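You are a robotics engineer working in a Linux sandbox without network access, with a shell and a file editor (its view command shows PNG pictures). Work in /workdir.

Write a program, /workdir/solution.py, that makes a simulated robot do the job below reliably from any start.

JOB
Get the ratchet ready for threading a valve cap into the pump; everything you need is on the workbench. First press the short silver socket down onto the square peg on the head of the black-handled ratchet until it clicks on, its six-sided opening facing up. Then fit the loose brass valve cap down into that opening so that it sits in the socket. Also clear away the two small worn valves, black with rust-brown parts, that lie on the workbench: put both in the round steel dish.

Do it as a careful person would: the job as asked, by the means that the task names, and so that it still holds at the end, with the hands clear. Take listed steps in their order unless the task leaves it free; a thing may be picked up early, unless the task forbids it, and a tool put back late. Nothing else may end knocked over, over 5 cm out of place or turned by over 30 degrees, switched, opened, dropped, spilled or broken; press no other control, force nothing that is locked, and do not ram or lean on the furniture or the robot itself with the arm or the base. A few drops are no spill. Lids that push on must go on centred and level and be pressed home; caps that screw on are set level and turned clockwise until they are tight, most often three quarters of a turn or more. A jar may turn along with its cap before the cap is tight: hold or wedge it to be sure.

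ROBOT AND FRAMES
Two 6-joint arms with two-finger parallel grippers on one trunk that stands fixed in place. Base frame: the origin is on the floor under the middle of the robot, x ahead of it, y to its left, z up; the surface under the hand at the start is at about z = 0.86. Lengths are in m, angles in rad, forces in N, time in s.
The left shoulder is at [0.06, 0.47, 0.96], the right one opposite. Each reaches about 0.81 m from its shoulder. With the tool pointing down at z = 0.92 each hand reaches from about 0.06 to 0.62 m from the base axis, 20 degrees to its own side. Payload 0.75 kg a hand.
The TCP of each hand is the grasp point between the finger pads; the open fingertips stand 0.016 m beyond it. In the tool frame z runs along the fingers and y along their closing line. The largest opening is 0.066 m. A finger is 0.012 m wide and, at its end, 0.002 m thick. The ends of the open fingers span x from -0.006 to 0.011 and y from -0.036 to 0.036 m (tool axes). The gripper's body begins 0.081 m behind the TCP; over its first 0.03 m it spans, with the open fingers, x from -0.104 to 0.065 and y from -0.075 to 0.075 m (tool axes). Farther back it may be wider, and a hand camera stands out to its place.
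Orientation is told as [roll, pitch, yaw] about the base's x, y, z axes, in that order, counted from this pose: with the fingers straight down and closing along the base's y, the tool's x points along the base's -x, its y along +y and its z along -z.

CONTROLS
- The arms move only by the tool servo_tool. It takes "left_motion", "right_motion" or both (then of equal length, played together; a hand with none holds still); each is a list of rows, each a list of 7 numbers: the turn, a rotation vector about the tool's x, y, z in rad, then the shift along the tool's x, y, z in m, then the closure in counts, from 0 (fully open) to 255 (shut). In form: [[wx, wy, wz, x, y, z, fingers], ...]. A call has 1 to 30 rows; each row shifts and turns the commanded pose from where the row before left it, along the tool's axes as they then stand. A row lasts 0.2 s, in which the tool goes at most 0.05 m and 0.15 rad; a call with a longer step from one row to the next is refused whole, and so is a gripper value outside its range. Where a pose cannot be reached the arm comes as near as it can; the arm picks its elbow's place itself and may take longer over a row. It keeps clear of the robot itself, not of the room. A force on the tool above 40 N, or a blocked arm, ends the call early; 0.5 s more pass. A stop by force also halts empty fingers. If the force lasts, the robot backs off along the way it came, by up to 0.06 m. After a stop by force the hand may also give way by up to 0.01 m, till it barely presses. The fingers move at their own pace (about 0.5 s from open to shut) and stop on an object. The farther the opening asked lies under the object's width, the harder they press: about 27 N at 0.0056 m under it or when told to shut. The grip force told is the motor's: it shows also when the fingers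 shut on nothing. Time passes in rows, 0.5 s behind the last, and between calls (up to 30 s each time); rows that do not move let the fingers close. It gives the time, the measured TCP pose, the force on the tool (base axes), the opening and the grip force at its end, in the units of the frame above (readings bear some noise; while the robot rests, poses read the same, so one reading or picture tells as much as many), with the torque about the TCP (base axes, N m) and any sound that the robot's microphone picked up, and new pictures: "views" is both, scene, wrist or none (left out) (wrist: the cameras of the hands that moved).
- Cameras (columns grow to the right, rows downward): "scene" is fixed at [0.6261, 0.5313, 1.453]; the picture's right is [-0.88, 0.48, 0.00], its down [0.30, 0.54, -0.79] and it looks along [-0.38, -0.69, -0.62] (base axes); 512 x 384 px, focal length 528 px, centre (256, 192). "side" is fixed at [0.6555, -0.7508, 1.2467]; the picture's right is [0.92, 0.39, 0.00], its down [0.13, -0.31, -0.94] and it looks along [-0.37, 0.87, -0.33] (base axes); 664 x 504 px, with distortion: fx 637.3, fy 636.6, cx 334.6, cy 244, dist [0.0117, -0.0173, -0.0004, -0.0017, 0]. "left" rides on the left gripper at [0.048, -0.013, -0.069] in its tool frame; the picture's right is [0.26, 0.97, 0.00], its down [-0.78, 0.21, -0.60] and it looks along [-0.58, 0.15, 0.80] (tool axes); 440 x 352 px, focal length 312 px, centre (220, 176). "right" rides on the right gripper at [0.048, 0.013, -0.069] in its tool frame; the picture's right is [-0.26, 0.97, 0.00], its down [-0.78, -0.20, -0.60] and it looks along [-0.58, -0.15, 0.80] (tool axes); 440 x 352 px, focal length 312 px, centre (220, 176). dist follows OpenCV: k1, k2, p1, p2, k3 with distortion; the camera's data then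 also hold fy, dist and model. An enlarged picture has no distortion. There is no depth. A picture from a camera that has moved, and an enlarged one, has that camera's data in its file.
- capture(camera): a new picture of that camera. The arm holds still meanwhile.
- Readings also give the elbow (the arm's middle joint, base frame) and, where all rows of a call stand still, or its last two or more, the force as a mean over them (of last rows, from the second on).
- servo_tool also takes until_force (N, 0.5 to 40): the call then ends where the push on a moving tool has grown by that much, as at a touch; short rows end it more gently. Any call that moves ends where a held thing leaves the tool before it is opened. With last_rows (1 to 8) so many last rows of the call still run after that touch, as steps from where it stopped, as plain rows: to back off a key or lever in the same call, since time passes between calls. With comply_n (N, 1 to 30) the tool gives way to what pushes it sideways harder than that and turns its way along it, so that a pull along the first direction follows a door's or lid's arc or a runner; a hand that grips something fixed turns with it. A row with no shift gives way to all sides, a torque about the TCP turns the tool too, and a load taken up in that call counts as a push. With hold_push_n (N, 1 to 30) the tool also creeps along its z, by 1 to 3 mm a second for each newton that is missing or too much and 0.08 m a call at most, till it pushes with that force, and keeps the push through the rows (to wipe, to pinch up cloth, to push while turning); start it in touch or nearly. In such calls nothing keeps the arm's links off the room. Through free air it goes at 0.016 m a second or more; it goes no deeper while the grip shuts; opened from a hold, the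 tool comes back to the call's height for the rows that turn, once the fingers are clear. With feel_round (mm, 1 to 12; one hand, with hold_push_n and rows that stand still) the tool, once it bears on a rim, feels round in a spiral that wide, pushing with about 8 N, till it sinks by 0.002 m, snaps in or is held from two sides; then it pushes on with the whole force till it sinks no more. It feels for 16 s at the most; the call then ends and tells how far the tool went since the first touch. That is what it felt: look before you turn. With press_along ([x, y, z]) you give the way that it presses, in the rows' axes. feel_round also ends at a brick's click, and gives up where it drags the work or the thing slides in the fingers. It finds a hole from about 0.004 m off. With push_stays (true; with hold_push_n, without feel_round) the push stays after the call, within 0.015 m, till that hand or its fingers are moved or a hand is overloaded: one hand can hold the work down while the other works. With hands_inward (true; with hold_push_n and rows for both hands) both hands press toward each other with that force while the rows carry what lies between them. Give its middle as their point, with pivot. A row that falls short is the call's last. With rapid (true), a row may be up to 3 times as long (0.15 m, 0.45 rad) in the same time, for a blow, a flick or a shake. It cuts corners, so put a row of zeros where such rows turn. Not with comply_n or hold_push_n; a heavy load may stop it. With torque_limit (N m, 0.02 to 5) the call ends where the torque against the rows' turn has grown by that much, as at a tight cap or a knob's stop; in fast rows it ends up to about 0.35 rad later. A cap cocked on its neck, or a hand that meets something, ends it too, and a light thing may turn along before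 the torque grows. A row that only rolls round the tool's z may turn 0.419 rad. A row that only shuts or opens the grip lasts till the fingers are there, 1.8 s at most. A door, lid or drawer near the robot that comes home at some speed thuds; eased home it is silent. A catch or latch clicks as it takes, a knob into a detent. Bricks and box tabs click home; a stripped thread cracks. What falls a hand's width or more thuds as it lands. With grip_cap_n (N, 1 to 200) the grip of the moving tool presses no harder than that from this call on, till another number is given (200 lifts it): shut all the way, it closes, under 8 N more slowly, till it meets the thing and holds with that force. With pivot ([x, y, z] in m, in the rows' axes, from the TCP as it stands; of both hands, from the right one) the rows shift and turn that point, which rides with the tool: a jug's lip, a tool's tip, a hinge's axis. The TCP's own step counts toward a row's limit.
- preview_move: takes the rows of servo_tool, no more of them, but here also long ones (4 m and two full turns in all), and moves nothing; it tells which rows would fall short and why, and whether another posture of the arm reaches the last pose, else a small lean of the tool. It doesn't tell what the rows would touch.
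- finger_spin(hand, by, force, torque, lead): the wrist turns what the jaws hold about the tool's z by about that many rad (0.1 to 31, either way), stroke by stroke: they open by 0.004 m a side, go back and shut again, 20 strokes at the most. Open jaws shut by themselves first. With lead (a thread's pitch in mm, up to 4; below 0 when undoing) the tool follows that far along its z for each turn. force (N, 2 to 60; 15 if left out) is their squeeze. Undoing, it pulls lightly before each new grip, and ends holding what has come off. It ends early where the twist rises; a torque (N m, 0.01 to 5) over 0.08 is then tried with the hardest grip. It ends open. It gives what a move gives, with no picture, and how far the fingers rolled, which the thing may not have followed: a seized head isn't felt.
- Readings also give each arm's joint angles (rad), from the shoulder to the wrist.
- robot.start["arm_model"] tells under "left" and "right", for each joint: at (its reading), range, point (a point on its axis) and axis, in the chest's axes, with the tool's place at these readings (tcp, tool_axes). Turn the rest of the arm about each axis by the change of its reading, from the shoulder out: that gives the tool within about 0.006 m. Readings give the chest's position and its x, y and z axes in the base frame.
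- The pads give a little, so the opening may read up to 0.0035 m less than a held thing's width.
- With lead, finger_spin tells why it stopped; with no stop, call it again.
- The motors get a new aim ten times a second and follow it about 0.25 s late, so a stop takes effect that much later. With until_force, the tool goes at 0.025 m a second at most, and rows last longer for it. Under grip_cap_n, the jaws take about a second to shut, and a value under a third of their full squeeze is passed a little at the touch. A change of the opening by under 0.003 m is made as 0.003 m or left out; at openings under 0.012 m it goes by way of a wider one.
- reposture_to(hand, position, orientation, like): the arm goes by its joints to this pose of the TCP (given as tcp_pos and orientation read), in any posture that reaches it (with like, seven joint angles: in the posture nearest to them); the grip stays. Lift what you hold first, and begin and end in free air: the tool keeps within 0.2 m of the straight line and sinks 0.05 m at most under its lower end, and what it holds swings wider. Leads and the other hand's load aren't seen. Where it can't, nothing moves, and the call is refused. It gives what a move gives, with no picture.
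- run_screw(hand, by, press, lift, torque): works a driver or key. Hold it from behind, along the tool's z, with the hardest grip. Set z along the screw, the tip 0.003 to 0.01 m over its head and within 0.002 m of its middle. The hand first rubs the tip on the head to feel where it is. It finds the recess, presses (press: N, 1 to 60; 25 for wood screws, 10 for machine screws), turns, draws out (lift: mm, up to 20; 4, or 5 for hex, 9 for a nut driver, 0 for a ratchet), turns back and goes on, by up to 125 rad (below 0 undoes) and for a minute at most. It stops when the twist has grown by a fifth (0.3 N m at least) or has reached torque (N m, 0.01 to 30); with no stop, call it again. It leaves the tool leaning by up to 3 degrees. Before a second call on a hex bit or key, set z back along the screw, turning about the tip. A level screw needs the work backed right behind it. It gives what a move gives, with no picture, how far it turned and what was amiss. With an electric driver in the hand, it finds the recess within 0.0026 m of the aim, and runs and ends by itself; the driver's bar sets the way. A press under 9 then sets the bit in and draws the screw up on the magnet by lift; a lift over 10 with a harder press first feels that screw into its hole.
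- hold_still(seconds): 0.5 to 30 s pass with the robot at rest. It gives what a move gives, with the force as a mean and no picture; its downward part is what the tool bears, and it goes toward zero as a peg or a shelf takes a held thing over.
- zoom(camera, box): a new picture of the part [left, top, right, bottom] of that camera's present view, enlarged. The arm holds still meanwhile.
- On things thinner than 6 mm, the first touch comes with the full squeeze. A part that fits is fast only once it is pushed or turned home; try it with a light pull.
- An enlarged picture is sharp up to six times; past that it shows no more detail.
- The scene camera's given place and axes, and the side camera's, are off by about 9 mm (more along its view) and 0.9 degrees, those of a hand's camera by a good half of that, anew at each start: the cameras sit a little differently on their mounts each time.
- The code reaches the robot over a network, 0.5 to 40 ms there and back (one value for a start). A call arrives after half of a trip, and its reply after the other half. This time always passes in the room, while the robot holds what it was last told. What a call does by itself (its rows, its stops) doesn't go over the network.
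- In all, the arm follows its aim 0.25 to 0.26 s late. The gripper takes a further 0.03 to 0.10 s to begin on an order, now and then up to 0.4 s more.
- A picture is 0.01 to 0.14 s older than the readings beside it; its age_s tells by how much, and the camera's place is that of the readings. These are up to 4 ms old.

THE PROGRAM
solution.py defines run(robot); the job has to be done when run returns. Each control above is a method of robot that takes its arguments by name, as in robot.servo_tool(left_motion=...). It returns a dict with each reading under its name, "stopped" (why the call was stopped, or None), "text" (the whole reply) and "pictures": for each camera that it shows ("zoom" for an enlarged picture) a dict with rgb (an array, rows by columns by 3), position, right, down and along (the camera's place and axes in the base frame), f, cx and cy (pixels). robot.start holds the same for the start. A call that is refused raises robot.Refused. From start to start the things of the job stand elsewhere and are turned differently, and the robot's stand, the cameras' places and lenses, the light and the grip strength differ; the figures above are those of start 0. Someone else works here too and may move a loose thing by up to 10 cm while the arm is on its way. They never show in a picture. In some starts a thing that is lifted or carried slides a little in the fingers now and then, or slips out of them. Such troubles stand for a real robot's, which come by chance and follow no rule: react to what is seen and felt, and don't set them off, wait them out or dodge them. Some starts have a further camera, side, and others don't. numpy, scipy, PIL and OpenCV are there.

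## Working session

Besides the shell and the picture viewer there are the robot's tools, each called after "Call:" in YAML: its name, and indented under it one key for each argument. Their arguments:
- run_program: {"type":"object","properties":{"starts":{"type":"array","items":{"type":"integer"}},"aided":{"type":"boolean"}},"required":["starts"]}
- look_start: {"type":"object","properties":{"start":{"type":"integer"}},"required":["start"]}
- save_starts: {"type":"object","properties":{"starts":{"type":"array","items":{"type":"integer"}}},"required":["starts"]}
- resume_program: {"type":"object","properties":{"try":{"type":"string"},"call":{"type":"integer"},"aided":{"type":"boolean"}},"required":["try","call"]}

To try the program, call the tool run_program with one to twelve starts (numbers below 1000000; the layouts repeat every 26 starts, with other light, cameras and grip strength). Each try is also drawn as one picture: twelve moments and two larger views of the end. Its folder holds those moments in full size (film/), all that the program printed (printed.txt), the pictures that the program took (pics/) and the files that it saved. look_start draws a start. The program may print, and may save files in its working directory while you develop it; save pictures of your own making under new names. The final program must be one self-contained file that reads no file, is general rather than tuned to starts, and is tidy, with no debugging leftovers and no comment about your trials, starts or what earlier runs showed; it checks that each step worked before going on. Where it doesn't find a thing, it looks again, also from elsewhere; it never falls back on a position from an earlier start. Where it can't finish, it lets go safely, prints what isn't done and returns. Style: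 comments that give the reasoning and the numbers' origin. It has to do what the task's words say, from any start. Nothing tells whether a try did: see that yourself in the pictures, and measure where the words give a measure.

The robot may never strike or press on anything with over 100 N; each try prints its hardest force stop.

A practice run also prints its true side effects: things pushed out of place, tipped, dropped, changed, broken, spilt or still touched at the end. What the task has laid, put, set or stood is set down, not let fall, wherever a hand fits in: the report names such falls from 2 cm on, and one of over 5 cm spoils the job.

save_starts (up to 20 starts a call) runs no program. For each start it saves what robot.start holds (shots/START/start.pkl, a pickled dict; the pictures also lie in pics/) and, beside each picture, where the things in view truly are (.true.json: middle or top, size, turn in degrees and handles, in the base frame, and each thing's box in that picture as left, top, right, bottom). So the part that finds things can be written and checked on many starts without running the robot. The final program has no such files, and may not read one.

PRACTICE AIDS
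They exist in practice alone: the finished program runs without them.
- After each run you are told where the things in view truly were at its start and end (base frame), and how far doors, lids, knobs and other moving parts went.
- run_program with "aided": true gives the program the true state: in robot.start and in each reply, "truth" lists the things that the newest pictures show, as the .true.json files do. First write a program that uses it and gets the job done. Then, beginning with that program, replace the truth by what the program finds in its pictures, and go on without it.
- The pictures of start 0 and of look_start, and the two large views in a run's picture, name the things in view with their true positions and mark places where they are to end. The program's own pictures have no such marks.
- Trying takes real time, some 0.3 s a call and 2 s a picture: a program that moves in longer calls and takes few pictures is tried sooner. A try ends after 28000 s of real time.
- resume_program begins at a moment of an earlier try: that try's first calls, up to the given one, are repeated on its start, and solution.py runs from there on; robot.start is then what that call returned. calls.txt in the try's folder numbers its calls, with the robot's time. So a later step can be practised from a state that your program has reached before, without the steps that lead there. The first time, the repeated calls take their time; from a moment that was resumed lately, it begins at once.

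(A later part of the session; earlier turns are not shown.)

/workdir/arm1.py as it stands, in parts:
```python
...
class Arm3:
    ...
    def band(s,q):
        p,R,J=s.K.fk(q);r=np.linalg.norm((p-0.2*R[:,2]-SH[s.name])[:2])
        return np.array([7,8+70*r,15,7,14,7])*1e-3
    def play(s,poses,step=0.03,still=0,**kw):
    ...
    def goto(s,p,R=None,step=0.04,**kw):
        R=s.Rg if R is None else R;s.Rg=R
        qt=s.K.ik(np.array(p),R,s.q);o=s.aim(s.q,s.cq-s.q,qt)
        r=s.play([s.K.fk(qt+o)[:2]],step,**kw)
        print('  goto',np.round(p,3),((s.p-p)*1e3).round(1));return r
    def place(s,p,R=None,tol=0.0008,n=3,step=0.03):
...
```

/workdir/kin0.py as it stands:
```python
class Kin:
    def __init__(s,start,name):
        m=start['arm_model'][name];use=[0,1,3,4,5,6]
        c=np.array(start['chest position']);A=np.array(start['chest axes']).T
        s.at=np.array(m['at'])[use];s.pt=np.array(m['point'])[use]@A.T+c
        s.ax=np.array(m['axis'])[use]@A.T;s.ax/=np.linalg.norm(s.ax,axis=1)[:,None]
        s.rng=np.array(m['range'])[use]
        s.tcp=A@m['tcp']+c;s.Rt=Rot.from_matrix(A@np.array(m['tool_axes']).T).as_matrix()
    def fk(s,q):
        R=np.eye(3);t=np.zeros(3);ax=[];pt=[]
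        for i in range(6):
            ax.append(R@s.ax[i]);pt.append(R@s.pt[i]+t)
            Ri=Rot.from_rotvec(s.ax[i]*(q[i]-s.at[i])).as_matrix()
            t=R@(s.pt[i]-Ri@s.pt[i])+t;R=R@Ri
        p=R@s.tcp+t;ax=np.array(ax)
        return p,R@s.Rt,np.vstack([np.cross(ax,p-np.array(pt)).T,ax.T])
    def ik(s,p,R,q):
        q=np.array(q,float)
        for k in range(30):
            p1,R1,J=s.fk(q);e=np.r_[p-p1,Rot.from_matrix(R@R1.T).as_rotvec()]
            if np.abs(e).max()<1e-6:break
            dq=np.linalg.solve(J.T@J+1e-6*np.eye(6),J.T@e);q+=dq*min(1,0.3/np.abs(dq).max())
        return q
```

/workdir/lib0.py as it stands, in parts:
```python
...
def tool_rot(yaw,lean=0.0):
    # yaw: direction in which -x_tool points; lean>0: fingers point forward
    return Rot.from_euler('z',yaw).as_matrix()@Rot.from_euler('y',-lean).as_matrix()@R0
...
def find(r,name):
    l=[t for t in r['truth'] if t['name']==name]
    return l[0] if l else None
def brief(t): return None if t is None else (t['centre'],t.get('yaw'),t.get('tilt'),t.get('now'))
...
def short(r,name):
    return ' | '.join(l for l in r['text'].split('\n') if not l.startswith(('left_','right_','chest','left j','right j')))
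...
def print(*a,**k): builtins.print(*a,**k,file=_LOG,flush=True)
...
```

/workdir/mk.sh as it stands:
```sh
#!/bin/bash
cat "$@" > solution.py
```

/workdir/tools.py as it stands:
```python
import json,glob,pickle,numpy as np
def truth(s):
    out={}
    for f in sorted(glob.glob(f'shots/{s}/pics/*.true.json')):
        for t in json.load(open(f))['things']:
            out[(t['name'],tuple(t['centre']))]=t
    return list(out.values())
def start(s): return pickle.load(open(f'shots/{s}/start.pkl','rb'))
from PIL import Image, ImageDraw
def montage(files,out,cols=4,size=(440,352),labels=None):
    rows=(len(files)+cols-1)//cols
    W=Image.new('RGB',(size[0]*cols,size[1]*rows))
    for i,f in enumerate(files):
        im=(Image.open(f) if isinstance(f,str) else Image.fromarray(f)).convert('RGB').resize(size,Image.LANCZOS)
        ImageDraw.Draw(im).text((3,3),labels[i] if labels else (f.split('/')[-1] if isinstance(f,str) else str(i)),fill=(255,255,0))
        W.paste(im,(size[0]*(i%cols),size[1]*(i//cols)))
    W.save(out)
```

```bash
cd /workdir && grep -v "goto\|place" runs/018_start26/log.txt | cut -c1-300
```

```text
still cq [ 0. -9. -5. -0.  3. -0.] p [-1.  -0.4 -2.1] raw [ 1.  0.  7.  5. -3.  0.] [-0.9  3.5 -1.1] [-0.05, -0.12, -0.02] 25.3
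still cq [-0. -9. -5.  0.  3. -0.] p [-1.1 -0.7 -3.8] raw [  1.   0.  12.   5. -10.   0.] [-0.2  0.3 -1.2] [-0.14, -0.13, -0.06] 26.2
still cq [-0. -9. -5.  0.  3. -0.] p [-1.9  0.4 -3.9] raw [ 1.  0. 11.  5. -3.  0.] [-6.5 10.4 -4. ] [0.18, 0.15, -0.02] 27.1
still cq [-0. -9. -5.  0.  3. -0.] p [-2.  -0.4 -3.5] raw [ 1.  0. 11.  7. -5.  0.] [-1.   1.  -0.3] [0.21, 0.24, -0.02] 28.1
still cq [-0. -9. -5.  0.  3. -0.] p [-1.3 -1.1 -1.8] raw [ 1.  0.  6.  5. -5.  1.] [ 6.2 -8.1  4. ] [0.18, 0.25, -0.03] 29.0
still cq [-0. -9. -5.  0.  3. -0.] p [-0.6 -0.8 -2. ] raw [ 1.  0.  6.  2. -7.  1.] [ 3.1 -3.7  3.1] [0.13, 0.15, -0.02] 30.0
0 cq [ 0.5 -9.  -5.   0.   3.  -0. ] p [-1.5 -0.9 -2.2] raw [ 1.  0.  6.  7. -5.  1.] [ 5.2 -8.   3.9] [0.37, 0.09, -0.03] 30.9
0 cq [ 1. -9. -5.  0.  3. -0.] p [-1.  -0.6 -2.3] raw [ 1.  0.  7.  3. -7.  1.] [ 1.5 -0.7  0.1] [-0.06, 0.09, -0.02] 31.8
0 cq [ 1.5 -9.  -5.   0.   3.  -0. ] p [-1.4 -0.3 -2.2] raw [ 1.  0.  7.  3. -3.  1.] [-4.3  6.4 -3.1] [-0.18, -0.24, 0.0] 32.8
0 cq [ 2. -9. -5.  0.  3. -0.] p [-1.7 -1.3 -4.1] raw [  3.   0.  12.   3. -12.   3.] [ 7.7 -9.8  5.2] [0.26, 0.2, -0.04] 33.7
0 cq [ 2.5 -9.  -5.   0.   3.  -0. ] p [-1.9 -1.3 -4.5] raw [  3.   0.  14.   3. -14.   3.] [ 7.6 -9.5  4.6] [0.25, 0.21, -0.05] 34.6
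0 cq [ 3. -9. -5.  0.  3. -0.] p [-2.3 -1.  -4.4] raw [ 5.  0. 12.  3. -9.  1.] [ 6.7 -7.6  2.7] [0.29, 0.2, 0.0] 35.5
0 cq [ 3.5 -9.  -5.   0.   3.  -0. ] p [-2.6 -1.7 -4. ] raw [  5.   0.  12.   3. -10.   3.] [ 6.8 -9.3  3.8] [0.24, 0.21, -0.01] 36.4
0 cq [ 4. -9. -5.  0.  3. -0.] p [-3.1 -1.9 -4.4] raw [  7.   0.  14.   3. -12.   3.] [  7.6 -10.    4.7] [0.28, 0.21, -0.02] 37.3
0 cq [ 4.5 -9.  -5.   0.   3.  -0. ] p [-3.5 -1.4 -4.5] raw [ 7.  0. 14.  3. -9.  3.] [ 1.9 -2.6  0.5] [0.26, 0.24, -0.05] 38.3
0 cq [ 5. -9. -5.  0.  3. -0.] p [-3.  -2.2 -2.9] raw [ 7.  0.  9.  3. -9.  5.] [ 7.8 -9.8  5. ] [0.23, 0.21, 0.0] 39.2
0 cq [ 5.5 -9.  -5.   0.   3.  -0. ] p [-3.9 -2.1 -3.9] raw [  8.   0.  12.   3. -10.   5.] [  7.8 -10.8   4.4] [0.24, 0.23, -0.07] 40.1
0 cq [ 6. -9. -5.  0.  3. -0.] p [-4.6 -1.3 -4.2] raw [ 8.  0. 12.  3. -5.  1.] [-2.   2.7 -1.9] [0.11, 0.08, 0.03] 41.0
0 cq [ 6.5 -9.  -5.   0.   3.  -0. ] p [-4.7 -1.7 -4.2] raw [ 8.  0. 12.  5. -7.  1.] [ 2.2 -1.5  0.3] [0.25, 0.28, -0.05] 41.9
0 cq [ 7. -9. -5.  0.  3. -0.] p [-4.7 -2.1 -4. ] raw [ 8.  0. 12.  5. -7.  1.] [ 2.7 -3.9  1.3] [0.22, 0.2, -0.04] 42.9
2 cq [ 7. -9. -4.  0.  3. -0.] p [-4.7 -2.8 -3.9] raw [  8.   0.  12.   5. -10.   3.] [ 6.6 -9.5  4.6] [0.22, 0.22, -0.06] 43.8
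2 cq [ 7. -9. -3.  0.  3. -0.] p [-5.5 -1.6 -5.5] raw [ 8.  0. 18.  5. -9.  3.] [-3.9  5.8 -4. ] [-0.24, -0.22, -0.03] 44.7
2 cq [ 7. -9. -2.  0.  3. -0.] p [-5.3 -1.9 -5.2] raw [10.  0. 18.  3. -9.  3.] [-4.1  7.3 -3.7] [-0.14, -0.11, -0.02] 45.6
2 cq [ 7. -9. -1.  0.  3. -0.] p [-5.3 -2.  -5.2] raw [ 10.   0.  18.   3. -10.   3.] [ 4.7 -5.4  2.7] [0.24, 0.2, -0.02] 46.5
2 cq [ 7. -9.  0.  0.  3. -0.] p [-5.3 -2.1 -5.5] raw [ 10.   0.  18.   3. -12.   3.] [  7.3 -10.2   5. ] [0.25, 0.2, -0.01] 47.5
2 cq [ 7. -9.  1. -0.  3. -0.] p [-5.5 -1.9 -7.8] raw [ 10.   0.  25.   3. -17.   3.] [  7.9 -11.5   4.1] [0.27, 0.2, -0.03] 48.4
2 cq [ 7. -9.  2. -0.  3. -0.] p [-6.1 -1.1 -7.9] raw [ 10.   0.  26.   3. -12.   3.] [ 7.  -7.9  3.4] [0.19, 0.21, 0.01] 49.3
2 cq [ 7. -9.  3. -0.  3. -0.] p [-5.9 -1.4 -6.7] raw [10.  0. 21.  3. -9.  3.] [ 4.6 -5.3  2.2] [0.26, 0.18, 0.0] 50.2
2 cq [ 7. -9.  4. -0.  3. -0.] p [-5.8 -1.5 -6.5] raw [ 10.   0.  21.   3. -10.   3.] [ 5.6 -8.7  4.3] [0.24, 0.21, -0.01] 51.1
2 cq [ 7. -9.  5. -0.  3. -0.] p [-6.2 -1.2 -8.2] raw [ 10.   0.  28.   3. -14.   3.] [  8.3 -11.6   4.6] [0.18, 0.18, -0.01] 52.0
2 cq [ 7. -9.  6.  0.  3. -0.] p [-6.7 -0.3 -8.7] raw [ 10.   0.  28.   3. -10.   3.] [-0.6  1.5 -1.6] [-0.01, 0.02, -0.02] 53.0
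2 cq [ 7. -9.  7.  0.  3. -0.] p [-7.1 -0.4 -8.6] raw [ 10.   0.  28.   5. -10.   3.] [-1.4  3.  -1.2] [-0.05, 0.08, -0.01] 53.9
2 cq [ 7. -9.  8.  0.  3. -0.] p [-6.8 -0.7 -8.5] raw [ 10.   0.  28.   5. -12.   3.] [ 6.5 -8.2  5.2] [0.25, 0.17, -0.01] 54.8
2 cq [ 7. -9.  9.  0.  3. -0.] p [-7.  -0.7 -9.4] raw [ 10.   0.  32.   5. -14.   3.] [  8.2 -11.5   4.7] [0.24, 0.18, -0.04] 55.7
3 cq [ 7. -9.  9.  1.  3. -0.] p [ -7.3  -0.4 -10.1] raw [ 10.   0.  33.   5. -15.   3.] [  8.8 -12.1   4.5] [0.25, 0.21, -0.06] 56.6
3 cq [ 7. -9.  9.  2.  3. -0.] p [ -7.5  -0.1 -10.1] raw [ 10.  -2.  35.   5. -14.   5.] [ 5.3 -8.2  1.8] [0.26, 0.2, -0.03] 57.5
3 cq [ 7. -9.  9.  3.  3. -0.] p [-7.8 -0.3 -9.4] raw [ 10.  -2.  32.   7. -10.   5.] [-0.5  2.  -1.8] [0.07, 0.12, -0.01] 58.5
3 cq [ 7. -9.  9.  4.  3. -0.] p [-8.2 -0.3 -9.2] raw [10. -2. 32.  9. -9.  5.] [-1.4  3.1 -1.4] [0.0, 0.13, -0.04] 59.4
3 cq [ 7. -9.  9.  5.  3. -0.] p [-8.  -1.  -9.1] raw [ 10.  -2.  32.   7. -12.   5.] [-4.9  6.9 -4.9] [-0.27, -0.18, 0.02] 60.3
3 cq [ 7. -9.  9.  6.  3. -0.] p [-8.5 -1.  -9. ] raw [ 12.  -2.  32.   9. -10.   5.] [-1.9  2.7 -2.9] [-0.05, 0.06, -0.05] 61.2
3 cq [ 7. -9.  9.  7.  3. -0.] p [-8.5 -1.4 -9.5] raw [ 12.  -2.  33.  12. -14.   5.] [ 2.7 -2.6  0.1] [-0.05, 0.02, -0.01] 62.1
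3 cq [ 7. -9.  9.  8.  3. -0.] p [-9.  -1.4 -9.1] raw [ 12.  -2.  32.  14. -12.   5.] [-6.6  9.2 -5.1] [-0.33, -0.09, -0.01] 63.1
3 cq [ 7. -9.  9.  9.  3. -0.] p [-8.7 -1.7 -9.4] raw [ 12.  -2.  33.  14. -15.   5.] [-2.   2.9 -3.2] [-0.25, -0.24, 0.01] 64.0
3 cq [ 7. -9.  9. 10.  3. -0.] p [-9.1 -2.3 -9.3] raw [ 12.  -2.  33.  16. -15.   5.] [ 6.4 -7.1  2.5] [0.21, 0.24, -0.05] 64.9
3 cq [ 7. -9.  9. 11.  3. -0.] p [-9.1 -2.3 -9.6] raw [ 12.  -2.  33.  16. -15.   5.] [  8.9 -11.2   3.8] [0.19, 0.26, -0.01] 65.8
3 cq [ 7. -9.  9. 12.  3. -0.] p [ -9.2  -2.  -10.2] raw [ 12.  -2.  37.  16. -17.   5.] [  9.5 -12.1   4.8] [0.23, 0.28, -0.01] 66.7
3 cq [ 7. -9.  9. 13.  3. -0.] p [ -9.6  -2.2 -10.7] raw [ 12.  -2.  39.  17. -19.   5.] [ 5.2 -6.3  0.2] [-0.01, 0.13, -0.01] 67.8
3 cq [ 7. -9.  9. 14.  3. -0.] p [-10.1  -2.4 -10.8] raw [ 12.  -2.  39.  19. -19.   5.] [ 4.4 -4.6  1. ] [-0.03, 0.1, 0.0] 68.8
4 cq [ 7.  -9.   9.  14.   1.5 -0. ] p [ -9.9  -2.6 -10.8] raw [ 12.  -2.  40.  19. -21.   5.] [ 0.4 -2.5 -1.4] [-0.15, -0.12, 0.06] 69.7
4 cq [ 7. -9.  9. 14. -0. -0.] p [-10.1  -2.2 -10.7] raw [ 12.  -2.  39.  19. -19.   5.] [-5.4  7.1 -4.8] [-0.13, -0.11, 0.01] 70.6
4 cq [ 7.  -9.   9.  14.  -1.5 -0. ] p [ -9.8  -2.7 -10.6] raw [ 12.  -2.  39.  19. -22.   5.] [-3.3  3.8 -4.2] [-0.28, -0.19, 0.05] 71.5
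4 cq [ 7. -9.  9. 14. -3. -0.] p [ -9.5  -2.9 -10.9] raw [ 12.  -4.  40.  19. -26.   5.] [-4.   5.6 -5.7] [-0.27, -0.2, 0.03] 72.5
4 cq [ 7.  -9.   9.  14.  -4.5 -0. ] p [ -9.6  -2.6 -10.6] raw [ 12.  -4.  39.  19. -22.   5.] [-6.3  8.3 -6.3] [-0.25, -0.16, 0.02] 73.4
4 cq [ 7. -9.  9. 14. -6. -0.] p [ -9.1  -3.3 -10.5] raw [ 12.  -4.  39.  19. -26.   5.] [-3.2  3.7 -4.1] [-0.14, -0.04, 0.02] 74.3
4 cq [ 7.  -9.   9.  14.  -7.5 -0. ] p [ -9.1  -3.2 -10.2] raw [ 12.  -4.  39.  19. -26.   5.] [-5.2  5.9 -5.6] [-0.18, -0.18, 0.0] 75.2
4 cq [ 7. -9.  9. 14. -9. -0.] p [ -8.9  -3.6 -10.3] raw [ 10.  -4.  39.  19. -29.   5.] [-4.5  5.1 -4.5] [-0.27, -0.2, 0.04] 76.1
4 cq [  7.   -9.    9.   14.  -10.5  -0. ] p [ -8.7  -3.7 -10.2] raw [ 10.  -4.  39.  19. -29.   5.] [-4.3  6.8 -5.3] [-0.21, -0.15, 0.02] 77.0
4 cq [  7.  -9.   9.  14. -12.  -0.] p [-8.3 -4.2 -9.9] raw [ 10.  -4.  39.  19. -31.   5.] [-4.1  4.1 -2.4] [-0.16, -0.15, 0.0] 78.0
4 cq [  7.   -9.    9.   14.  -13.5  -0. ] p [-8.3 -4.2 -9.5] raw [ 10.  -4.  37.  19. -29.   5.] [-8.2 12.  -7.6] [-0.26, -0.16, 0.03] 78.9
4 cq [  7.  -9.   9.  14. -15.  -0.] p [-7.5 -5.  -9.3] raw [ 10.  -4.  37.  19. -35.   5.] [-6.   9.2 -4.9] [-0.25, -0.17, 0.03] 79.8
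4 cq [  7.   -9.    9.   14.  -16.5  -0. ] p [-7.5 -5.  -9. ] raw [ 10.  -4.  37.  19. -35.   5.] [-8.3 10.6 -6.9] [-0.23, -0.2, 0.03] 80.7
4 cq [  7.  -9.   9.  14. -18.  -0.] p [-7.4 -5.5 -9.8] raw [ 10.  -4.  39.  19. -42.   5.] [-3.2  2.7 -3. ] [-0.26, -0.2, 0.04] 81.6
```

```bash
cd /workdir && cat > arm2.py <<'EOF'
class Arm4(Arm3):
    def joints(s,qs,**kw):
        return s.play([s.K.fk(q)[:2] for q in qs],**kw)
    def begin(s):
        s.wq=s.q.copy();s.o=s.cq-s.q
    def follow(s,poses,**kw):
        out=[]
        for p,R in poses:
            qt=s.K.ik(p,R,s.wq);e=(qt-s.wq)*s.SIDE
            o=np.where(e>0.0007,s.lag,np.where(e<-0.0007,s.lag-s.SIDE*s.band(qt),s.o))
            if np.abs(o-s.o).max()>0.004: out.append(s.wq+o)
            s.wq=qt;s.o=o;out.append(qt+o)
        return s.joints(out,**kw)
EOF
cat > e7.py <<'EOF'
def run(robot):
    L=Arm4(robot,'left');L.grip=255
    L.lag=np.array([3,10,7,5,-6,0])*1e-3
    L.cq=L.q+np.array([2,13,3,5,-3,0])*1e-3;L.cp,L.cR,_=L.K.fk(L.cq)
    robot.capture(camera='left')
    side=None
    def tr(tag):
        t=find(L.r,'wrench socket');d=find(L.r,'ratchet wrench drive')
        print(tag,brief(t)[:3],d['centre'],d['now'],'err',((L.p-L.K.fk(L.wq)[0])*1e3).round(1),short(L.r,'left')[:120]);return t,d
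    R1=tool_rot(np.radians(-89),0.1)
    P=np.array([0.3590,0.0423,0.9229]);top=np.array([0.36,0.042,0.893])
    u=np.array([1,-1,0])/2**.5;TH=20
    def pose(th,d,z):
        T=Rot.from_rotvec(np.cross([0,0,-1],u)*np.radians(th)).as_matrix()
        return top+T@(P-top)-u*d*1e-3+[0,0,z*1e-3],T@R1
    L.goto(L.p+[0,0,0.012])
    L.place(*pose(TH,3.5,4));L.begin();t,d=tr('hover')
    a=np.radians(t['tilt']);b=np.array(t['centre'])+0.016*(np.sin(a)*u-[0,0,np.cos(a)])
    e=top-u*0.0035+[0,0,0.004]-b;print('corr',e*1e3)
    top0=top.copy();top=top+e;P=P+e
    L.place(*pose(TH,3.5,4));L.begin();tr('hover')
    L.follow([pose(TH,3.5,2.5),pose(TH,3.5,1.2)]);tr('low')
    L.follow([pose(TH,2,1.2),pose(TH,0.5,1.2)]);tr('slide')
    L.follow([pose(TH,-1.5,1.2)]);tr('slide')
    L.follow([pose(TH,-1.5,-0.5),pose(TH,-1.5,-2.5)]);tr('down')
    robot.zoom(camera='side',box=[280,270,400,360])
    for th in (16,12,8,4,0):
        L.follow([pose(th+2,-1.5,-2.5-(TH-th)*0.1),pose(th,-1.5,-2.5-(TH-th)*0.15)]);tr(th)
    robot.zoom(camera='side',box=[280,270,400,360])
    for k in range(6):
        J=L.K.fk(L.q)[2];dq=J[:3].T@[0,0,-1.]*0.015
        r=L.joints([L.cq+dq]);t,d=tr('press')
        if t['tilt']>10 or r['stopped']:break
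    robot.capture(camera='side')
EOF
./mk.sh lib0.py kin0.py arm1.py arm2.py e7.py
```

```text
(no output)
```

Call:
resume_program:
  try: "runs/011_start26"
  call: 18
  aided: true

```text
start 26: the program ran to its end; ended at 40 s after 23 calls; force stops 0; side effects: socket is still touched; picture: runs/019_start26/film.png
truly, at the start (base frame, m): ratchet wrench drive middle [0.36, 0.042, 0.887], turned to -0.0 degrees (shut 0.0, open 360.0); brass valve cap middle [0.516, 0.066, 0.873], turned -172.0 degrees; wrench socket middle [0.417, 0.13, 0.876], turned -42.0 degrees; worn valve middle [0.41, -0.048, 0.869], turned 50.0 degrees; steel parts dish middle [0.414, -0.218, 0.881], turned -31.0 degrees; worn valve middle [0.412, 0.04, 0.869], turned -33.0 degrees; ratchet wrench middle [0.36, 0.153, 0.874], turned -90.0 degrees; coupler sleeve middle [0.618, 0.218, 1.209], slid to -0.0 (shut 0.0, open 0.005); wheel middle [0.593, -0.084, 0.962], turned to -0.0 degrees (shut 0.0, open 360.0); off button middle [0.616, -0.112, 1.194], slid to -0.0 (shut 0.0, open 0.004); on button middle [0.616, -0.112, 1.214], slid to -0.0 (shut 0.0, open 0.004); brass blanking plug middle [0.685, 0.083, 1.208], turned 0.0 degrees; flat screwdriver middle [0.552, 0.467, 0.87], turned 1.0 degrees; pressure knob middle [0.689, 0.218, 1.279], turned to 0.0 degrees (shut 0.0, open 330.0); warning tag middle [0.689, -0.256, 1.099], turned to -0.0 degrees (shut 0.0, open 80.0)
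truly, at the end (base frame, m): ratchet wrench drive middle [0.361, 0.041, 0.887], turned to -0.1 degrees (shut 0.0, open 360.0); brass valve cap middle [0.516, 0.066, 0.873], turned -172.0 degrees; wrench socket middle [0.361, 0.041, 0.908], turned -90.0 degrees; worn valve middle [0.41, -0.048, 0.869], turned 50.0 degrees; steel parts dish middle [0.414, -0.218, 0.881], turned -31.0 degrees; worn valve middle [0.412, 0.04, 0.869], turned -33.0 degrees; ratchet wrench middle [0.361, 0.152, 0.874], turned -90.0 degrees; wheel middle [0.593, -0.084, 0.962], turned to -0.0 degrees (shut 0.0, open 360.0); off button middle [0.616, -0.112, 1.194], slid to -0.0 (shut 0.0, open 0.004); on button middle [0.616, -0.112, 1.214], slid to -0.0 (shut 0.0, open 0.004); coupler sleeve middle [0.618, 0.218, 1.209], slid to -0.0 (shut 0.0, open 0.005); brass blanking plug middle [0.685, 0.083, 1.208], turned 0.0 degrees; flat screwdriver middle [0.552, 0.467, 0.87], turned 1.0 degrees
truly, parts that move: ratchet wrench drive turns from 0 (shut) to 360 (open) degrees: -0 at the start, -0.1 to -0 on the way, -0.1 at the end; coupler sleeve slides from 0 (shut) to 5 (open) mm: -0 at the start, -0 to -0 on the way, -0 at the end; wheel turns from 0 (shut) to 360 (open) degrees: -0 at the start, -0 to -0 on the way, -0 at the end; off button slides from 0 (shut) to 4 (open) mm: -0 at the start, -0 to -0 on the way, -0 at the end; on button slides from 0 (shut) to 4 (open) mm: -0 at the start, -0 to -0 on the way, -0 at the end; pressure knob turns from 0 (shut) to 330 (open) degrees: 0 at the start, 0 to 0 on the way, 0 at the end; warning tag turns from 0 (shut) to 80 (open) degrees: -0 at the start, -0 to -0 on the way, -0 at the end
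```

```bash
cd /workdir && cat runs/019_start26/log.txt | cut -c1-300
```

```text
  goto [0.359 0.042 0.935] [-1.4  1.5 -0.7]
  place [0.349 0.052 0.925] [[-0.6, 0.3, 0.2]] [ 2. 11.  6.  7. -7. -2.]
hover ([0.354, 0.049, 0.911], -91.0, 20) [0.36, 0.042, 0.887] -0.0 err [ 0. -0.  0.] clock: 23.4
corr [-0.34438994 -0.65561006  1.03508193]
  place [0.349 0.051 0.926] [[-0.1, 1.2, 0.3], [-0.4, -0.1, -0.3]] [ 2. 14.  2.  9. -5. -2.]
hover ([0.354, 0.048, 0.911], -91.0, 20) [0.36, 0.042, 0.887] -0.0 err [ 0. -0.  0.] clock: 26.4
low ([0.355, 0.049, 0.909], -91.0, 20) [0.36, 0.042, 0.887] -0.0 err [ 1.2  0.9 -0.3] clock: 27.8
slide ([0.356, 0.047, 0.908], -91.0, 19) [0.36, 0.042, 0.887] -0.0 err [-0.   1.4 -0.6] clock: 28.9
slide ([0.357, 0.046, 0.909], -91.0, 19) [0.361, 0.042, 0.887] -0.0 err [-0.6  1.6 -0.2] clock: 29.6
down ([0.358, 0.045, 0.908], -91.0, 20) [0.362, 0.041, 0.887] -0.1 err [0.5 0.3 2.4] clock: 30.7
16 ([0.358, 0.044, 0.908], -91.0, 16) [0.361, 0.041, 0.887] -0.1 err [-0.   0.5  2.6] clock: 31.9
12 ([0.359, 0.043, 0.908], -91.0, 12) [0.361, 0.041, 0.887] -0.1 err [0.2 0.8 3. ] clock: 32.8
8 ([0.359, 0.043, 0.908], -90.0, 8) [0.361, 0.041, 0.887] -0.1 err [0.3 0.5 3.4] clock: 33.7
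4 ([0.36, 0.042, 0.908], -90.0, 4) [0.361, 0.041, 0.887] -0.1 err [0.5 0.7 3.9] clock: 34.6
0 ([0.361, 0.041, 0.909], -90.0, 1) [0.361, 0.041, 0.887] -0.1 err [0.6 0.7 4.7] clock: 35.5
press ([0.361, 0.041, 0.909], -90.0, 1) [0.361, 0.041, 0.887] -0.1 err [0.7 0.7 4.7] clock: 36.3
press ([0.361, 0.041, 0.909], -90.0, 1) [0.361, 0.041, 0.887] -0.1 err [0.8 0.6 4.6] clock: 37.0
press ([0.361, 0.041, 0.909], -90.0, 1) [0.361, 0.041, 0.887] -0.1 err [0.8 0.7 4.5] clock: 37.7
press ([0.361, 0.041, 0.909], -90.0, 2) [0.361, 0.041, 0.887] -0.1 err [0.8 0.8 4.4] clock: 38.4
press ([0.361, 0.041, 0.909], -90.0, 2) [0.361, 0.041, 0.887] -0.1 err [0.9 0.8 4.3] clock: 39.1
press ([0.361, 0.041, 0.908], -90.0, 2) [0.361, 0.041, 0.887] -0.1 err [0.9 0.8 4.2] clock: 39.9
```

```bash
cd /workdir && ls runs/019_start26/pics; python3 -c "
from tools import *
import glob
f=sorted(glob.glob('runs/019_start26/pics/*.png'))
montage(f,'m.png',2,(664,504))"
```

```text
024_left.json
024_left.png
035_zoom.json
035_zoom.png
041_zoom.json
041_zoom.png
049_side.json
049_side.png
```

View /workdir/m.png

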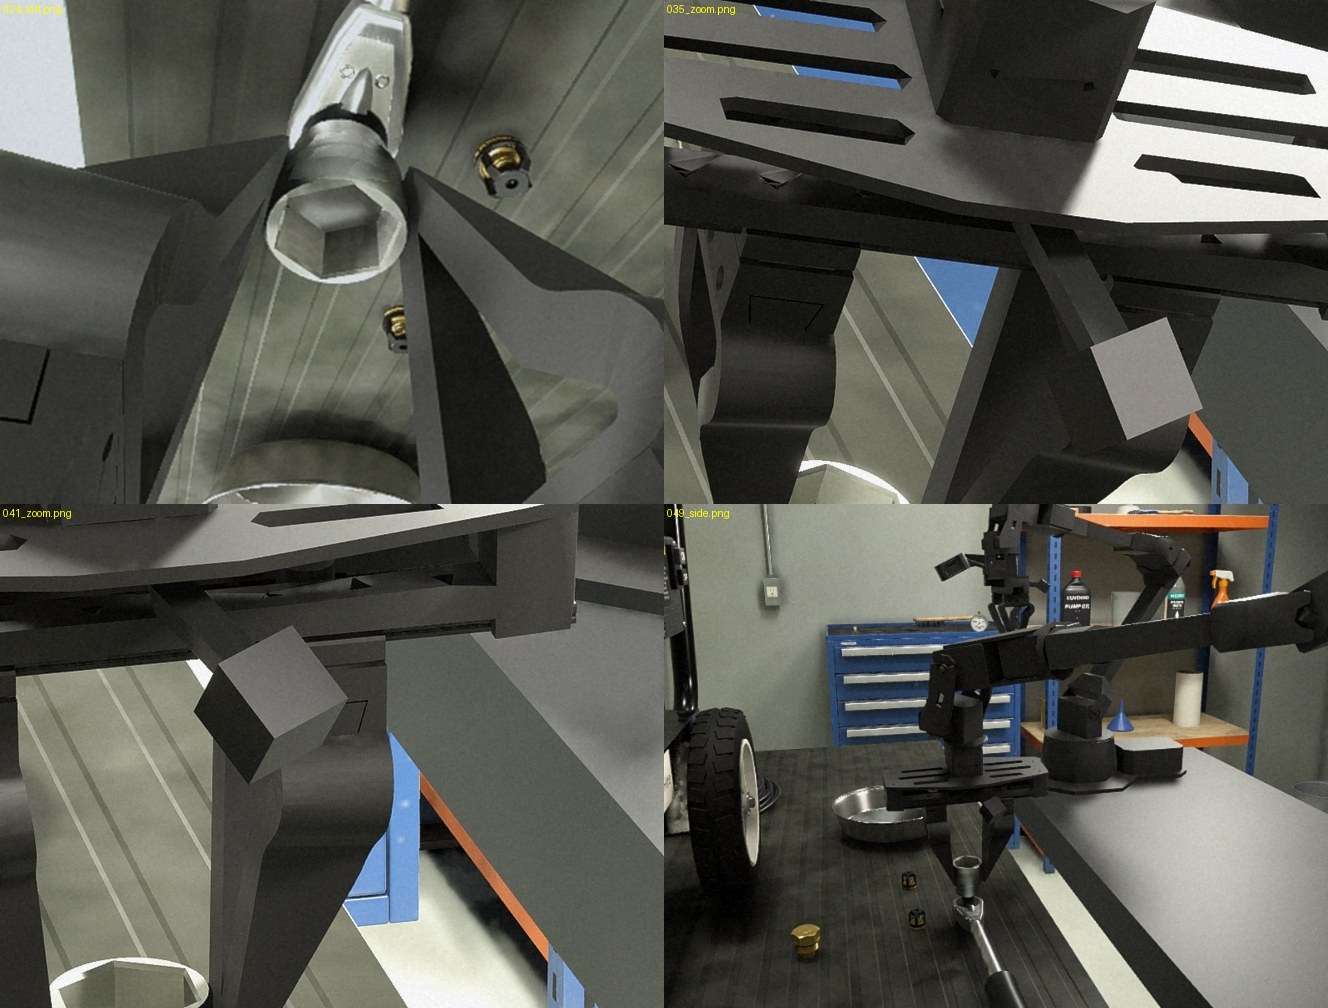

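```bash
cd /workdir && python3 - <<'EOF'
s=open('e7.py').read()
a=s.index("    L.follow([pose(TH,3.5,2.5)")
s=s[:a]+'''    def zoom(): robot.zoom(camera='side',box=[258,352,348,420])
    L.follow([pose(TH,3.5,2.5),pose(TH,3.5,1.8)]);tr('low')
    L.follow([pose(TH,2,1.8),pose(TH,0.5,1.8)]);tr('slide')
    for d,z in ((-1.5,1.6),(-3,1.3),(-4.5,0.8),(-6,0),(-7,-1),(-7.5,-2.5)):
        L.follow([pose(TH,d,z)]);tr('slide')
        if d==-3:zoom()
    zoom()
    for th in (16,12,8,4,0):
        L.follow([pose(th+2,-7,-2.5-(TH-th)*0.1),pose(th,-7,-2.5-(TH-th)*0.15)]);tr(th)
    zoom()
    for k in range(6):
        J=L.K.fk(L.q)[2];dq=J[:3].T@[0,0,-1.]*0.015
        r=L.joints([L.cq+dq]);t,d=tr('press')
        if t['tilt']>10 or r['stopped']:break
    zoom()
'''
open('e7.py','w').write(s)
EOF
./mk.sh lib0.py kin0.py arm1.py arm2.py e7.py
```

```text
(no output)
```

Call:
resume_program:
  try: "runs/011_start26"
  call: 18
  aided: true

```text
start 26: the program ran to its end; ended at 43 s after 28 calls; force stops 0; side effects: socket is still touched; picture: runs/020_start26/film.png
truly, at the start (base frame, m): ratchet wrench drive middle [0.36, 0.042, 0.887], turned to -0.0 degrees (shut 0.0, open 360.0); brass valve cap middle [0.516, 0.066, 0.873], turned -172.0 degrees; wrench socket middle [0.417, 0.13, 0.876], turned -42.0 degrees; worn valve middle [0.41, -0.048, 0.869], turned 50.0 degrees; steel parts dish middle [0.414, -0.218, 0.881], turned -31.0 degrees; worn valve middle [0.412, 0.04, 0.869], turned -33.0 degrees; ratchet wrench middle [0.36, 0.153, 0.874], turned -90.0 degrees; coupler sleeve middle [0.618, 0.218, 1.209], slid to -0.0 (shut 0.0, open 0.005); wheel middle [0.593, -0.084, 0.962], turned to -0.0 degrees (shut 0.0, open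 360.0); off button middle [0.616, -0.112, 1.194], slid to -0.0 (shut 0.0, open 0.004); on button middle [0.616, -0.112, 1.214], slid to -0.0 (shut 0.0, open 0.004); brass blanking plug middle [0.685, 0.083, 1.208], turned 0.0 degrees; flat screwdriver middle [0.552, 0.467, 0.87], turned 1.0 degrees; pressure knob middle [0.689, 0.218, 1.279], turned to 0.0 degrees (shut 0.0, open 330.0); warning tag middle [0.689, -0.256, 1.099], turned to -0.0 degrees (shut 0.0, open 80.0)
truly, at the end (base frame, m): ratchet wrench drive middle [0.364, 0.037, 0.887], turned to -0.1 degrees (shut 0.0, open 360.0); brass valve cap middle [0.516, 0.066, 0.873], turned -172.0 degrees; wrench socket middle [0.364, 0.037, 0.909], turned -90.0 degrees; worn valve middle [0.41, -0.048, 0.869], turned 50.0 degrees; steel parts dish middle [0.414, -0.218, 0.881], turned -31.0 degrees; worn valve middle [0.412, 0.04, 0.869], turned -33.0 degrees; ratchet wrench reversing dial middle [0.364, 0.037, 0.863], turned to 1.0 degrees (shut 0.0, open 40.0); ratchet wrench middle [0.362, 0.148, 0.874], turned -89.0 degrees; wheel middle [0.593, -0.084, 0.962], turned to -0.0 degrees (shut 0.0, open 360.0); off button middle [0.616, -0.112, 1.194], slid to -0.0 (shut 0.0, open 0.004); on button middle [0.616, -0.112, 1.214], slid to -0.0 (shut 0.0, open 0.004); coupler sleeve middle [0.618, 0.218, 1.209], slid to -0.0 (shut 0.0, open 0.005); brass blanking plug middle [0.685, 0.083, 1.208], turned 0.0 degrees; flat screwdriver middle [0.552, 0.467, 0.87], turned 1.0 degrees
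truly, parts that move: ratchet wrench drive turns from 0 (shut) to 360 (open) degrees: -0 at the start, -0.1 to -0 on the way, -0.1 at the end; coupler sleeve slides from 0 (shut) to 5 (open) mm: -0 at the start, -0 to -0 on the way, -0 at the end; wheel turns from 0 (shut) to 360 (open) degrees: -0 at the start, -0 to -0 on the way, -0 at the end; off button slides from 0 (shut) to 4 (open) mm: -0 at the start, -0 to -0 on the way, -0 at the end; on button slides from 0 (shut) to 4 (open) mm: -0 at the start, -0 to -0 on the way, -0 at the end; pressure knob turns from 0 (shut) to 330 (open) degrees: 0 at the start, 0 to 0 on the way, 0 at the end; warning tag turns from 0 (shut) to 80 (open) degrees: -0 at the start, -0 to -0 on the way, -0 at the end; ratchet wrench reversing dial turns from 0 (shut) to 40 (open) degrees: 0.1 at the start, 0.1 to 1 on the way, 1 at the end
```

```bash
cd /workdir && cat runs/020_start26/log.txt | cut -c1-300;python3 -c "
from tools import *
import glob
f=sorted(glob.glob('runs/020_start26/pics/*zoom.png'))
montage(f,'m.png',2,(664,504))"
```

```text
  goto [0.359 0.042 0.935] [-1.4  1.5 -0.7]
  place [0.349 0.052 0.925] [[-0.6, 0.3, 0.2]] [ 2. 11.  6.  7. -7. -2.]
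hover ([0.354, 0.049, 0.911], -91.0, 20) [0.36, 0.042, 0.887] -0.0 err [ 0. -0.  0.] clock: 23.4
corr [-0.34438994 -0.65561006  1.03508193]
  place [0.349 0.051 0.926] [[-0.8, 1.0, 0.2], [0.5, 0.2, -0.5]] [ 1. 13.  2. 11. -6. -6.]
hover ([0.355, 0.048, 0.911], -91.0, 20) [0.36, 0.042, 0.887] -0.0 err [ 0. -0. -0.] clock: 26.4
low ([0.353, 0.048, 0.909], -92.0, 19) [0.36, 0.042, 0.887] -0.0 err [-0.6 -0.4 -1. ] clock: 27.6
slide ([0.355, 0.045, 0.909], -92.0, 19) [0.36, 0.042, 0.887] -0.0 err [-1.5 -0.5 -0.6] clock: 28.7
slide ([0.357, 0.046, 0.909], -91.0, 19) [0.361, 0.042, 0.887] -0.0 err [-0.5  1.6 -0.4] clock: 29.6
slide ([0.359, 0.045, 0.909], -91.0, 19) [0.362, 0.041, 0.888] -0.0 err [ 0.3  1.8 -0. ] clock: 30.5
slide ([0.36, 0.044, 0.909], -91.0, 19) [0.364, 0.041, 0.888] -0.0 err [0.8 2.1 0.6] clock: 31.2
slide ([0.361, 0.043, 0.909], -91.0, 19) [0.365, 0.04, 0.888] -0.1 err [0.7 2.1 1.1] clock: 32.0
slide ([0.363, 0.042, 0.909], -91.0, 20) [0.367, 0.038, 0.888] -0.1 err [1.9 0.9 2.1] clock: 32.9
slide ([0.363, 0.041, 0.909], -91.0, 20) [0.367, 0.037, 0.888] -0.1 err [1.8 0.9 3.6] clock: 33.6
16 ([0.361, 0.04, 0.908], -91.0, 16) [0.364, 0.037, 0.887] -0.1 err [-0.5  0.5  2.8] clock: 34.9
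12 ([0.362, 0.039, 0.908], -90.0, 12) [0.364, 0.037, 0.887] -0.1 err [-0.4  0.5  3.1] clock: 35.8
8 ([0.362, 0.039, 0.908], -90.0, 8) [0.364, 0.037, 0.887] -0.1 err [-0.4  0.7  3.5] clock: 36.8
4 ([0.363, 0.038, 0.908], -90.0, 4) [0.364, 0.037, 0.887] -0.1 err [-0.4  0.6  4. ] clock: 37.7
0 ([0.365, 0.037, 0.909], -90.0, 1) [0.365, 0.037, 0.887] -0.1 err [0.5 0.9 4.6] clock: 38.6
press ([0.365, 0.037, 0.909], -90.0, 1) [0.364, 0.037, 0.887] -0.1 err [0.6 0.8 4.6] clock: 39.3
press ([0.364, 0.037, 0.909], -90.0, 1) [0.364, 0.037, 0.887] -0.1 err [0.2 0.8 4.4] clock: 40.1
press ([0.364, 0.037, 0.909], -90.0, 1) [0.364, 0.037, 0.887] -0.1 err [0.3 0.7 4.3] clock: 40.8
press ([0.364, 0.037, 0.909], -90.0, 2) [0.364, 0.037, 0.887] -0.1 err [0.3 0.8 4.2] clock: 41.5
press ([0.364, 0.037, 0.909], -90.0, 2) [0.364, 0.037, 0.887] -0.1 err [0.3 0.8 4.1] clock: 42.2
press ([0.364, 0.037, 0.909], -90.0, 2) [0.364, 0.037, 0.887] -0.1 err [0.2 0.7 4.1] clock: 42.9
```

View /workdir/m.png

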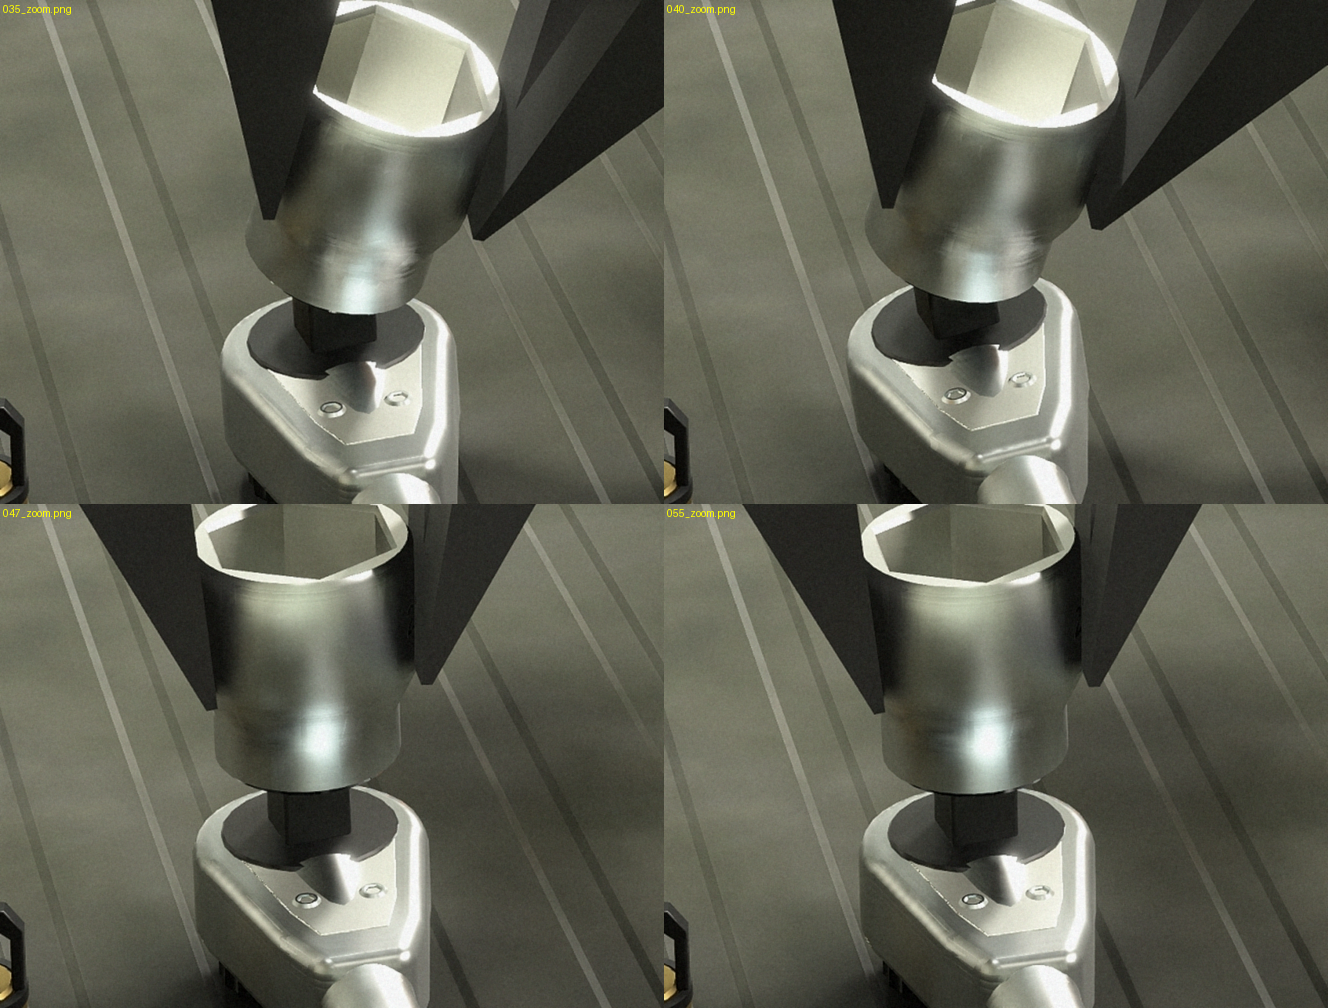

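```bash
cd /workdir && cat > e7.py <<'EOF'
def run(robot):
    L=Arm4(robot,'left');L.grip=255
    L.lag=np.array([3,10,7,5,-6,0])*1e-3
    L.cq=L.q+np.array([2,13,3,5,-3,0])*1e-3;L.cp,L.cR,_=L.K.fk(L.cq)
    robot.capture(camera='left')
    P=np.array([0.3590,0.0423,0.9229]);top=np.array([0.36,0.042,0.893])
    R1=tool_rot(np.radians(-89),0.1);bt=R1.T@(top-P)
    def tr(tag):
        t=find(L.r,'wrench socket');d=find(L.r,'ratchet wrench drive')
        print(tag,brief(t)[:3],d['centre'],d['now'],'bottom',((L.p+L.R@bt-top)*1e3).round(1),short(L.r,'left')[:120]);return t,d
    def pose(tx,ty,yaw,dx,dy,z):
        # tx,ty: the bottom swings toward +x, +y by these degrees
        T=Rot.from_rotvec(np.cross([0,0,-1],np.radians([tx,ty,0]))).as_matrix()@Rot.from_euler('z',np.radians(yaw)).as_matrix()
        R=T@R1
        return top+np.array([dx,dy,z])*1e-3-R@bt,R
    def zoom(): robot.zoom(camera='side',box=[258,352,348,420])
    L.goto(L.p+[0,0,0.012]);Y=6
    L.place(*pose(14,-14,Y,-2.5,2.5,4));L.begin();t,d=tr('hover')
    L.follow([pose(14,-14,Y,-2.5,2.5,2.5),pose(14,-14,Y,-2.5,2.5,1.8)]);tr('low')
    for d,z in ((1.4,1.8),(0,1.6),(-1.5,1.3),(-3,0.5),(-3.5,-1),(-4,-2.5)):
        L.follow([pose(14,-14,Y,-d,d,z)]);tr('slide')
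    zoom()
    for k in range(1,6):
        L.follow([pose(14-2.8*k,-14,Y,4,-4-0.2*k,-2.5-0.6*k)]);tr('face')
    zoom()
    for k in range(1,6):
        L.follow([pose(0,-14+2.8*k,Y,4,-5-0.2*k,-5.5-0.6*k)]);tr('up')
    zoom()
    for k in range(6):
        J=L.K.fk(L.q)[2];dq=J[:3].T@[0,0,-1.]*0.015
        r=L.joints([L.cq+dq]);t,d=tr('press')
        if t['tilt']>10 or r['stopped']:break
    zoom()
EOF
./mk.sh lib0.py kin0.py arm1.py arm2.py e7.py
```

```text
(no output)
```

Call:
resume_program:
  try: "runs/011_start26"
  call: 18
  aided: true

```text
start 26: the program ran to its end; ended at 43 s after 31 calls; force stops 0; side effects: socket is still touched; picture: runs/021_start26/film.png
truly, at the start (base frame, m): ratchet wrench drive middle [0.36, 0.042, 0.887], turned to -0.0 degrees (shut 0.0, open 360.0); brass valve cap middle [0.516, 0.066, 0.873], turned -172.0 degrees; wrench socket middle [0.417, 0.13, 0.876], turned -42.0 degrees; worn valve middle [0.41, -0.048, 0.869], turned 50.0 degrees; steel parts dish middle [0.414, -0.218, 0.881], turned -31.0 degrees; worn valve middle [0.412, 0.04, 0.869], turned -33.0 degrees; ratchet wrench middle [0.36, 0.153, 0.874], turned -90.0 degrees; coupler sleeve middle [0.618, 0.218, 1.209], slid to -0.0 (shut 0.0, open 0.005); wheel middle [0.593, -0.084, 0.962], turned to -0.0 degrees (shut 0.0, open 360.0); off button middle [0.616, -0.112, 1.194], slid to -0.0 (shut 0.0, open 0.004); on button middle [0.616, -0.112, 1.214], slid to -0.0 (shut 0.0, open 0.004); brass blanking plug middle [0.685, 0.083, 1.208], turned 0.0 degrees; flat screwdriver middle [0.552, 0.467, 0.87], turned 1.0 degrees; pressure knob middle [0.689, 0.218, 1.279], turned to 0.0 degrees (shut 0.0, open 330.0);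 warning tag middle [0.689, -0.256, 1.099], turned to -0.0 degrees (shut 0.0, open 80.0)
truly, at the end (base frame, m): ratchet wrench drive middle [0.367, 0.039, 0.887], turned to -0.1 degrees (shut 0.0, open 360.0); brass valve cap middle [0.516, 0.066, 0.873], turned -172.0 degrees; wrench socket middle [0.367, 0.039, 0.898], turned -83.0 degrees; worn valve middle [0.41, -0.048, 0.869], turned 50.0 degrees; steel parts dish middle [0.414, -0.218, 0.881], turned -31.0 degrees; worn valve middle [0.412, 0.04, 0.869], turned -33.0 degrees; ratchet wrench reversing dial middle [0.367, 0.039, 0.863], turned to 0.3 degrees (shut 0.0, open 40.0); ratchet wrench middle [0.364, 0.15, 0.874], turned -88.0 degrees; wheel middle [0.593, -0.084, 0.962], turned to -0.0 degrees (shut 0.0, open 360.0); off button middle [0.616, -0.112, 1.194], slid to -0.0 (shut 0.0, open 0.004); on button middle [0.616, -0.112, 1.214], slid to -0.0 (shut 0.0, open 0.004); coupler sleeve middle [0.618, 0.218, 1.209], slid to -0.0 (shut 0.0, open 0.005); brass blanking plug middle [0.685, 0.083, 1.208], turned 0.0 degrees; flat screwdriver middle [0.552, 0.467, 0.87], turned 1.0 degrees
truly, parts that move: ratchet wrench drive turns from 0 (shut) to 360 (open) degrees: -0 at the start, -0.1 to -0 on the way, -0.1 at the end; coupler sleeve slides from 0 (shut) to 5 (open) mm: -0 at the start, -0 to -0 on the way, -0 at the end; wheel turns from 0 (shut) to 360 (open) degrees: -0 at the start, -0 to -0 on the way, -0 at the end; off button slides from 0 (shut) to 4 (open) mm: -0 at the start, -0 to -0 on the way, -0 at the end; on button slides from 0 (shut) to 4 (open) mm: -0 at the start, -0 to -0 on the way, -0 at the end; pressure knob turns from 0 (shut) to 330 (open) degrees: 0 at the start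, 0 to 0 on the way, 0 at the end; warning tag turns from 0 (shut) to 80 (open) degrees: -0 at the start, -0 to -0 on the way, -0 at the end; ratchet wrench reversing dial turns from 0 (shut) to 40 (open) degrees: 0.3 at the start, 0.3 to 0.3 on the way, 0.3 at the end
```

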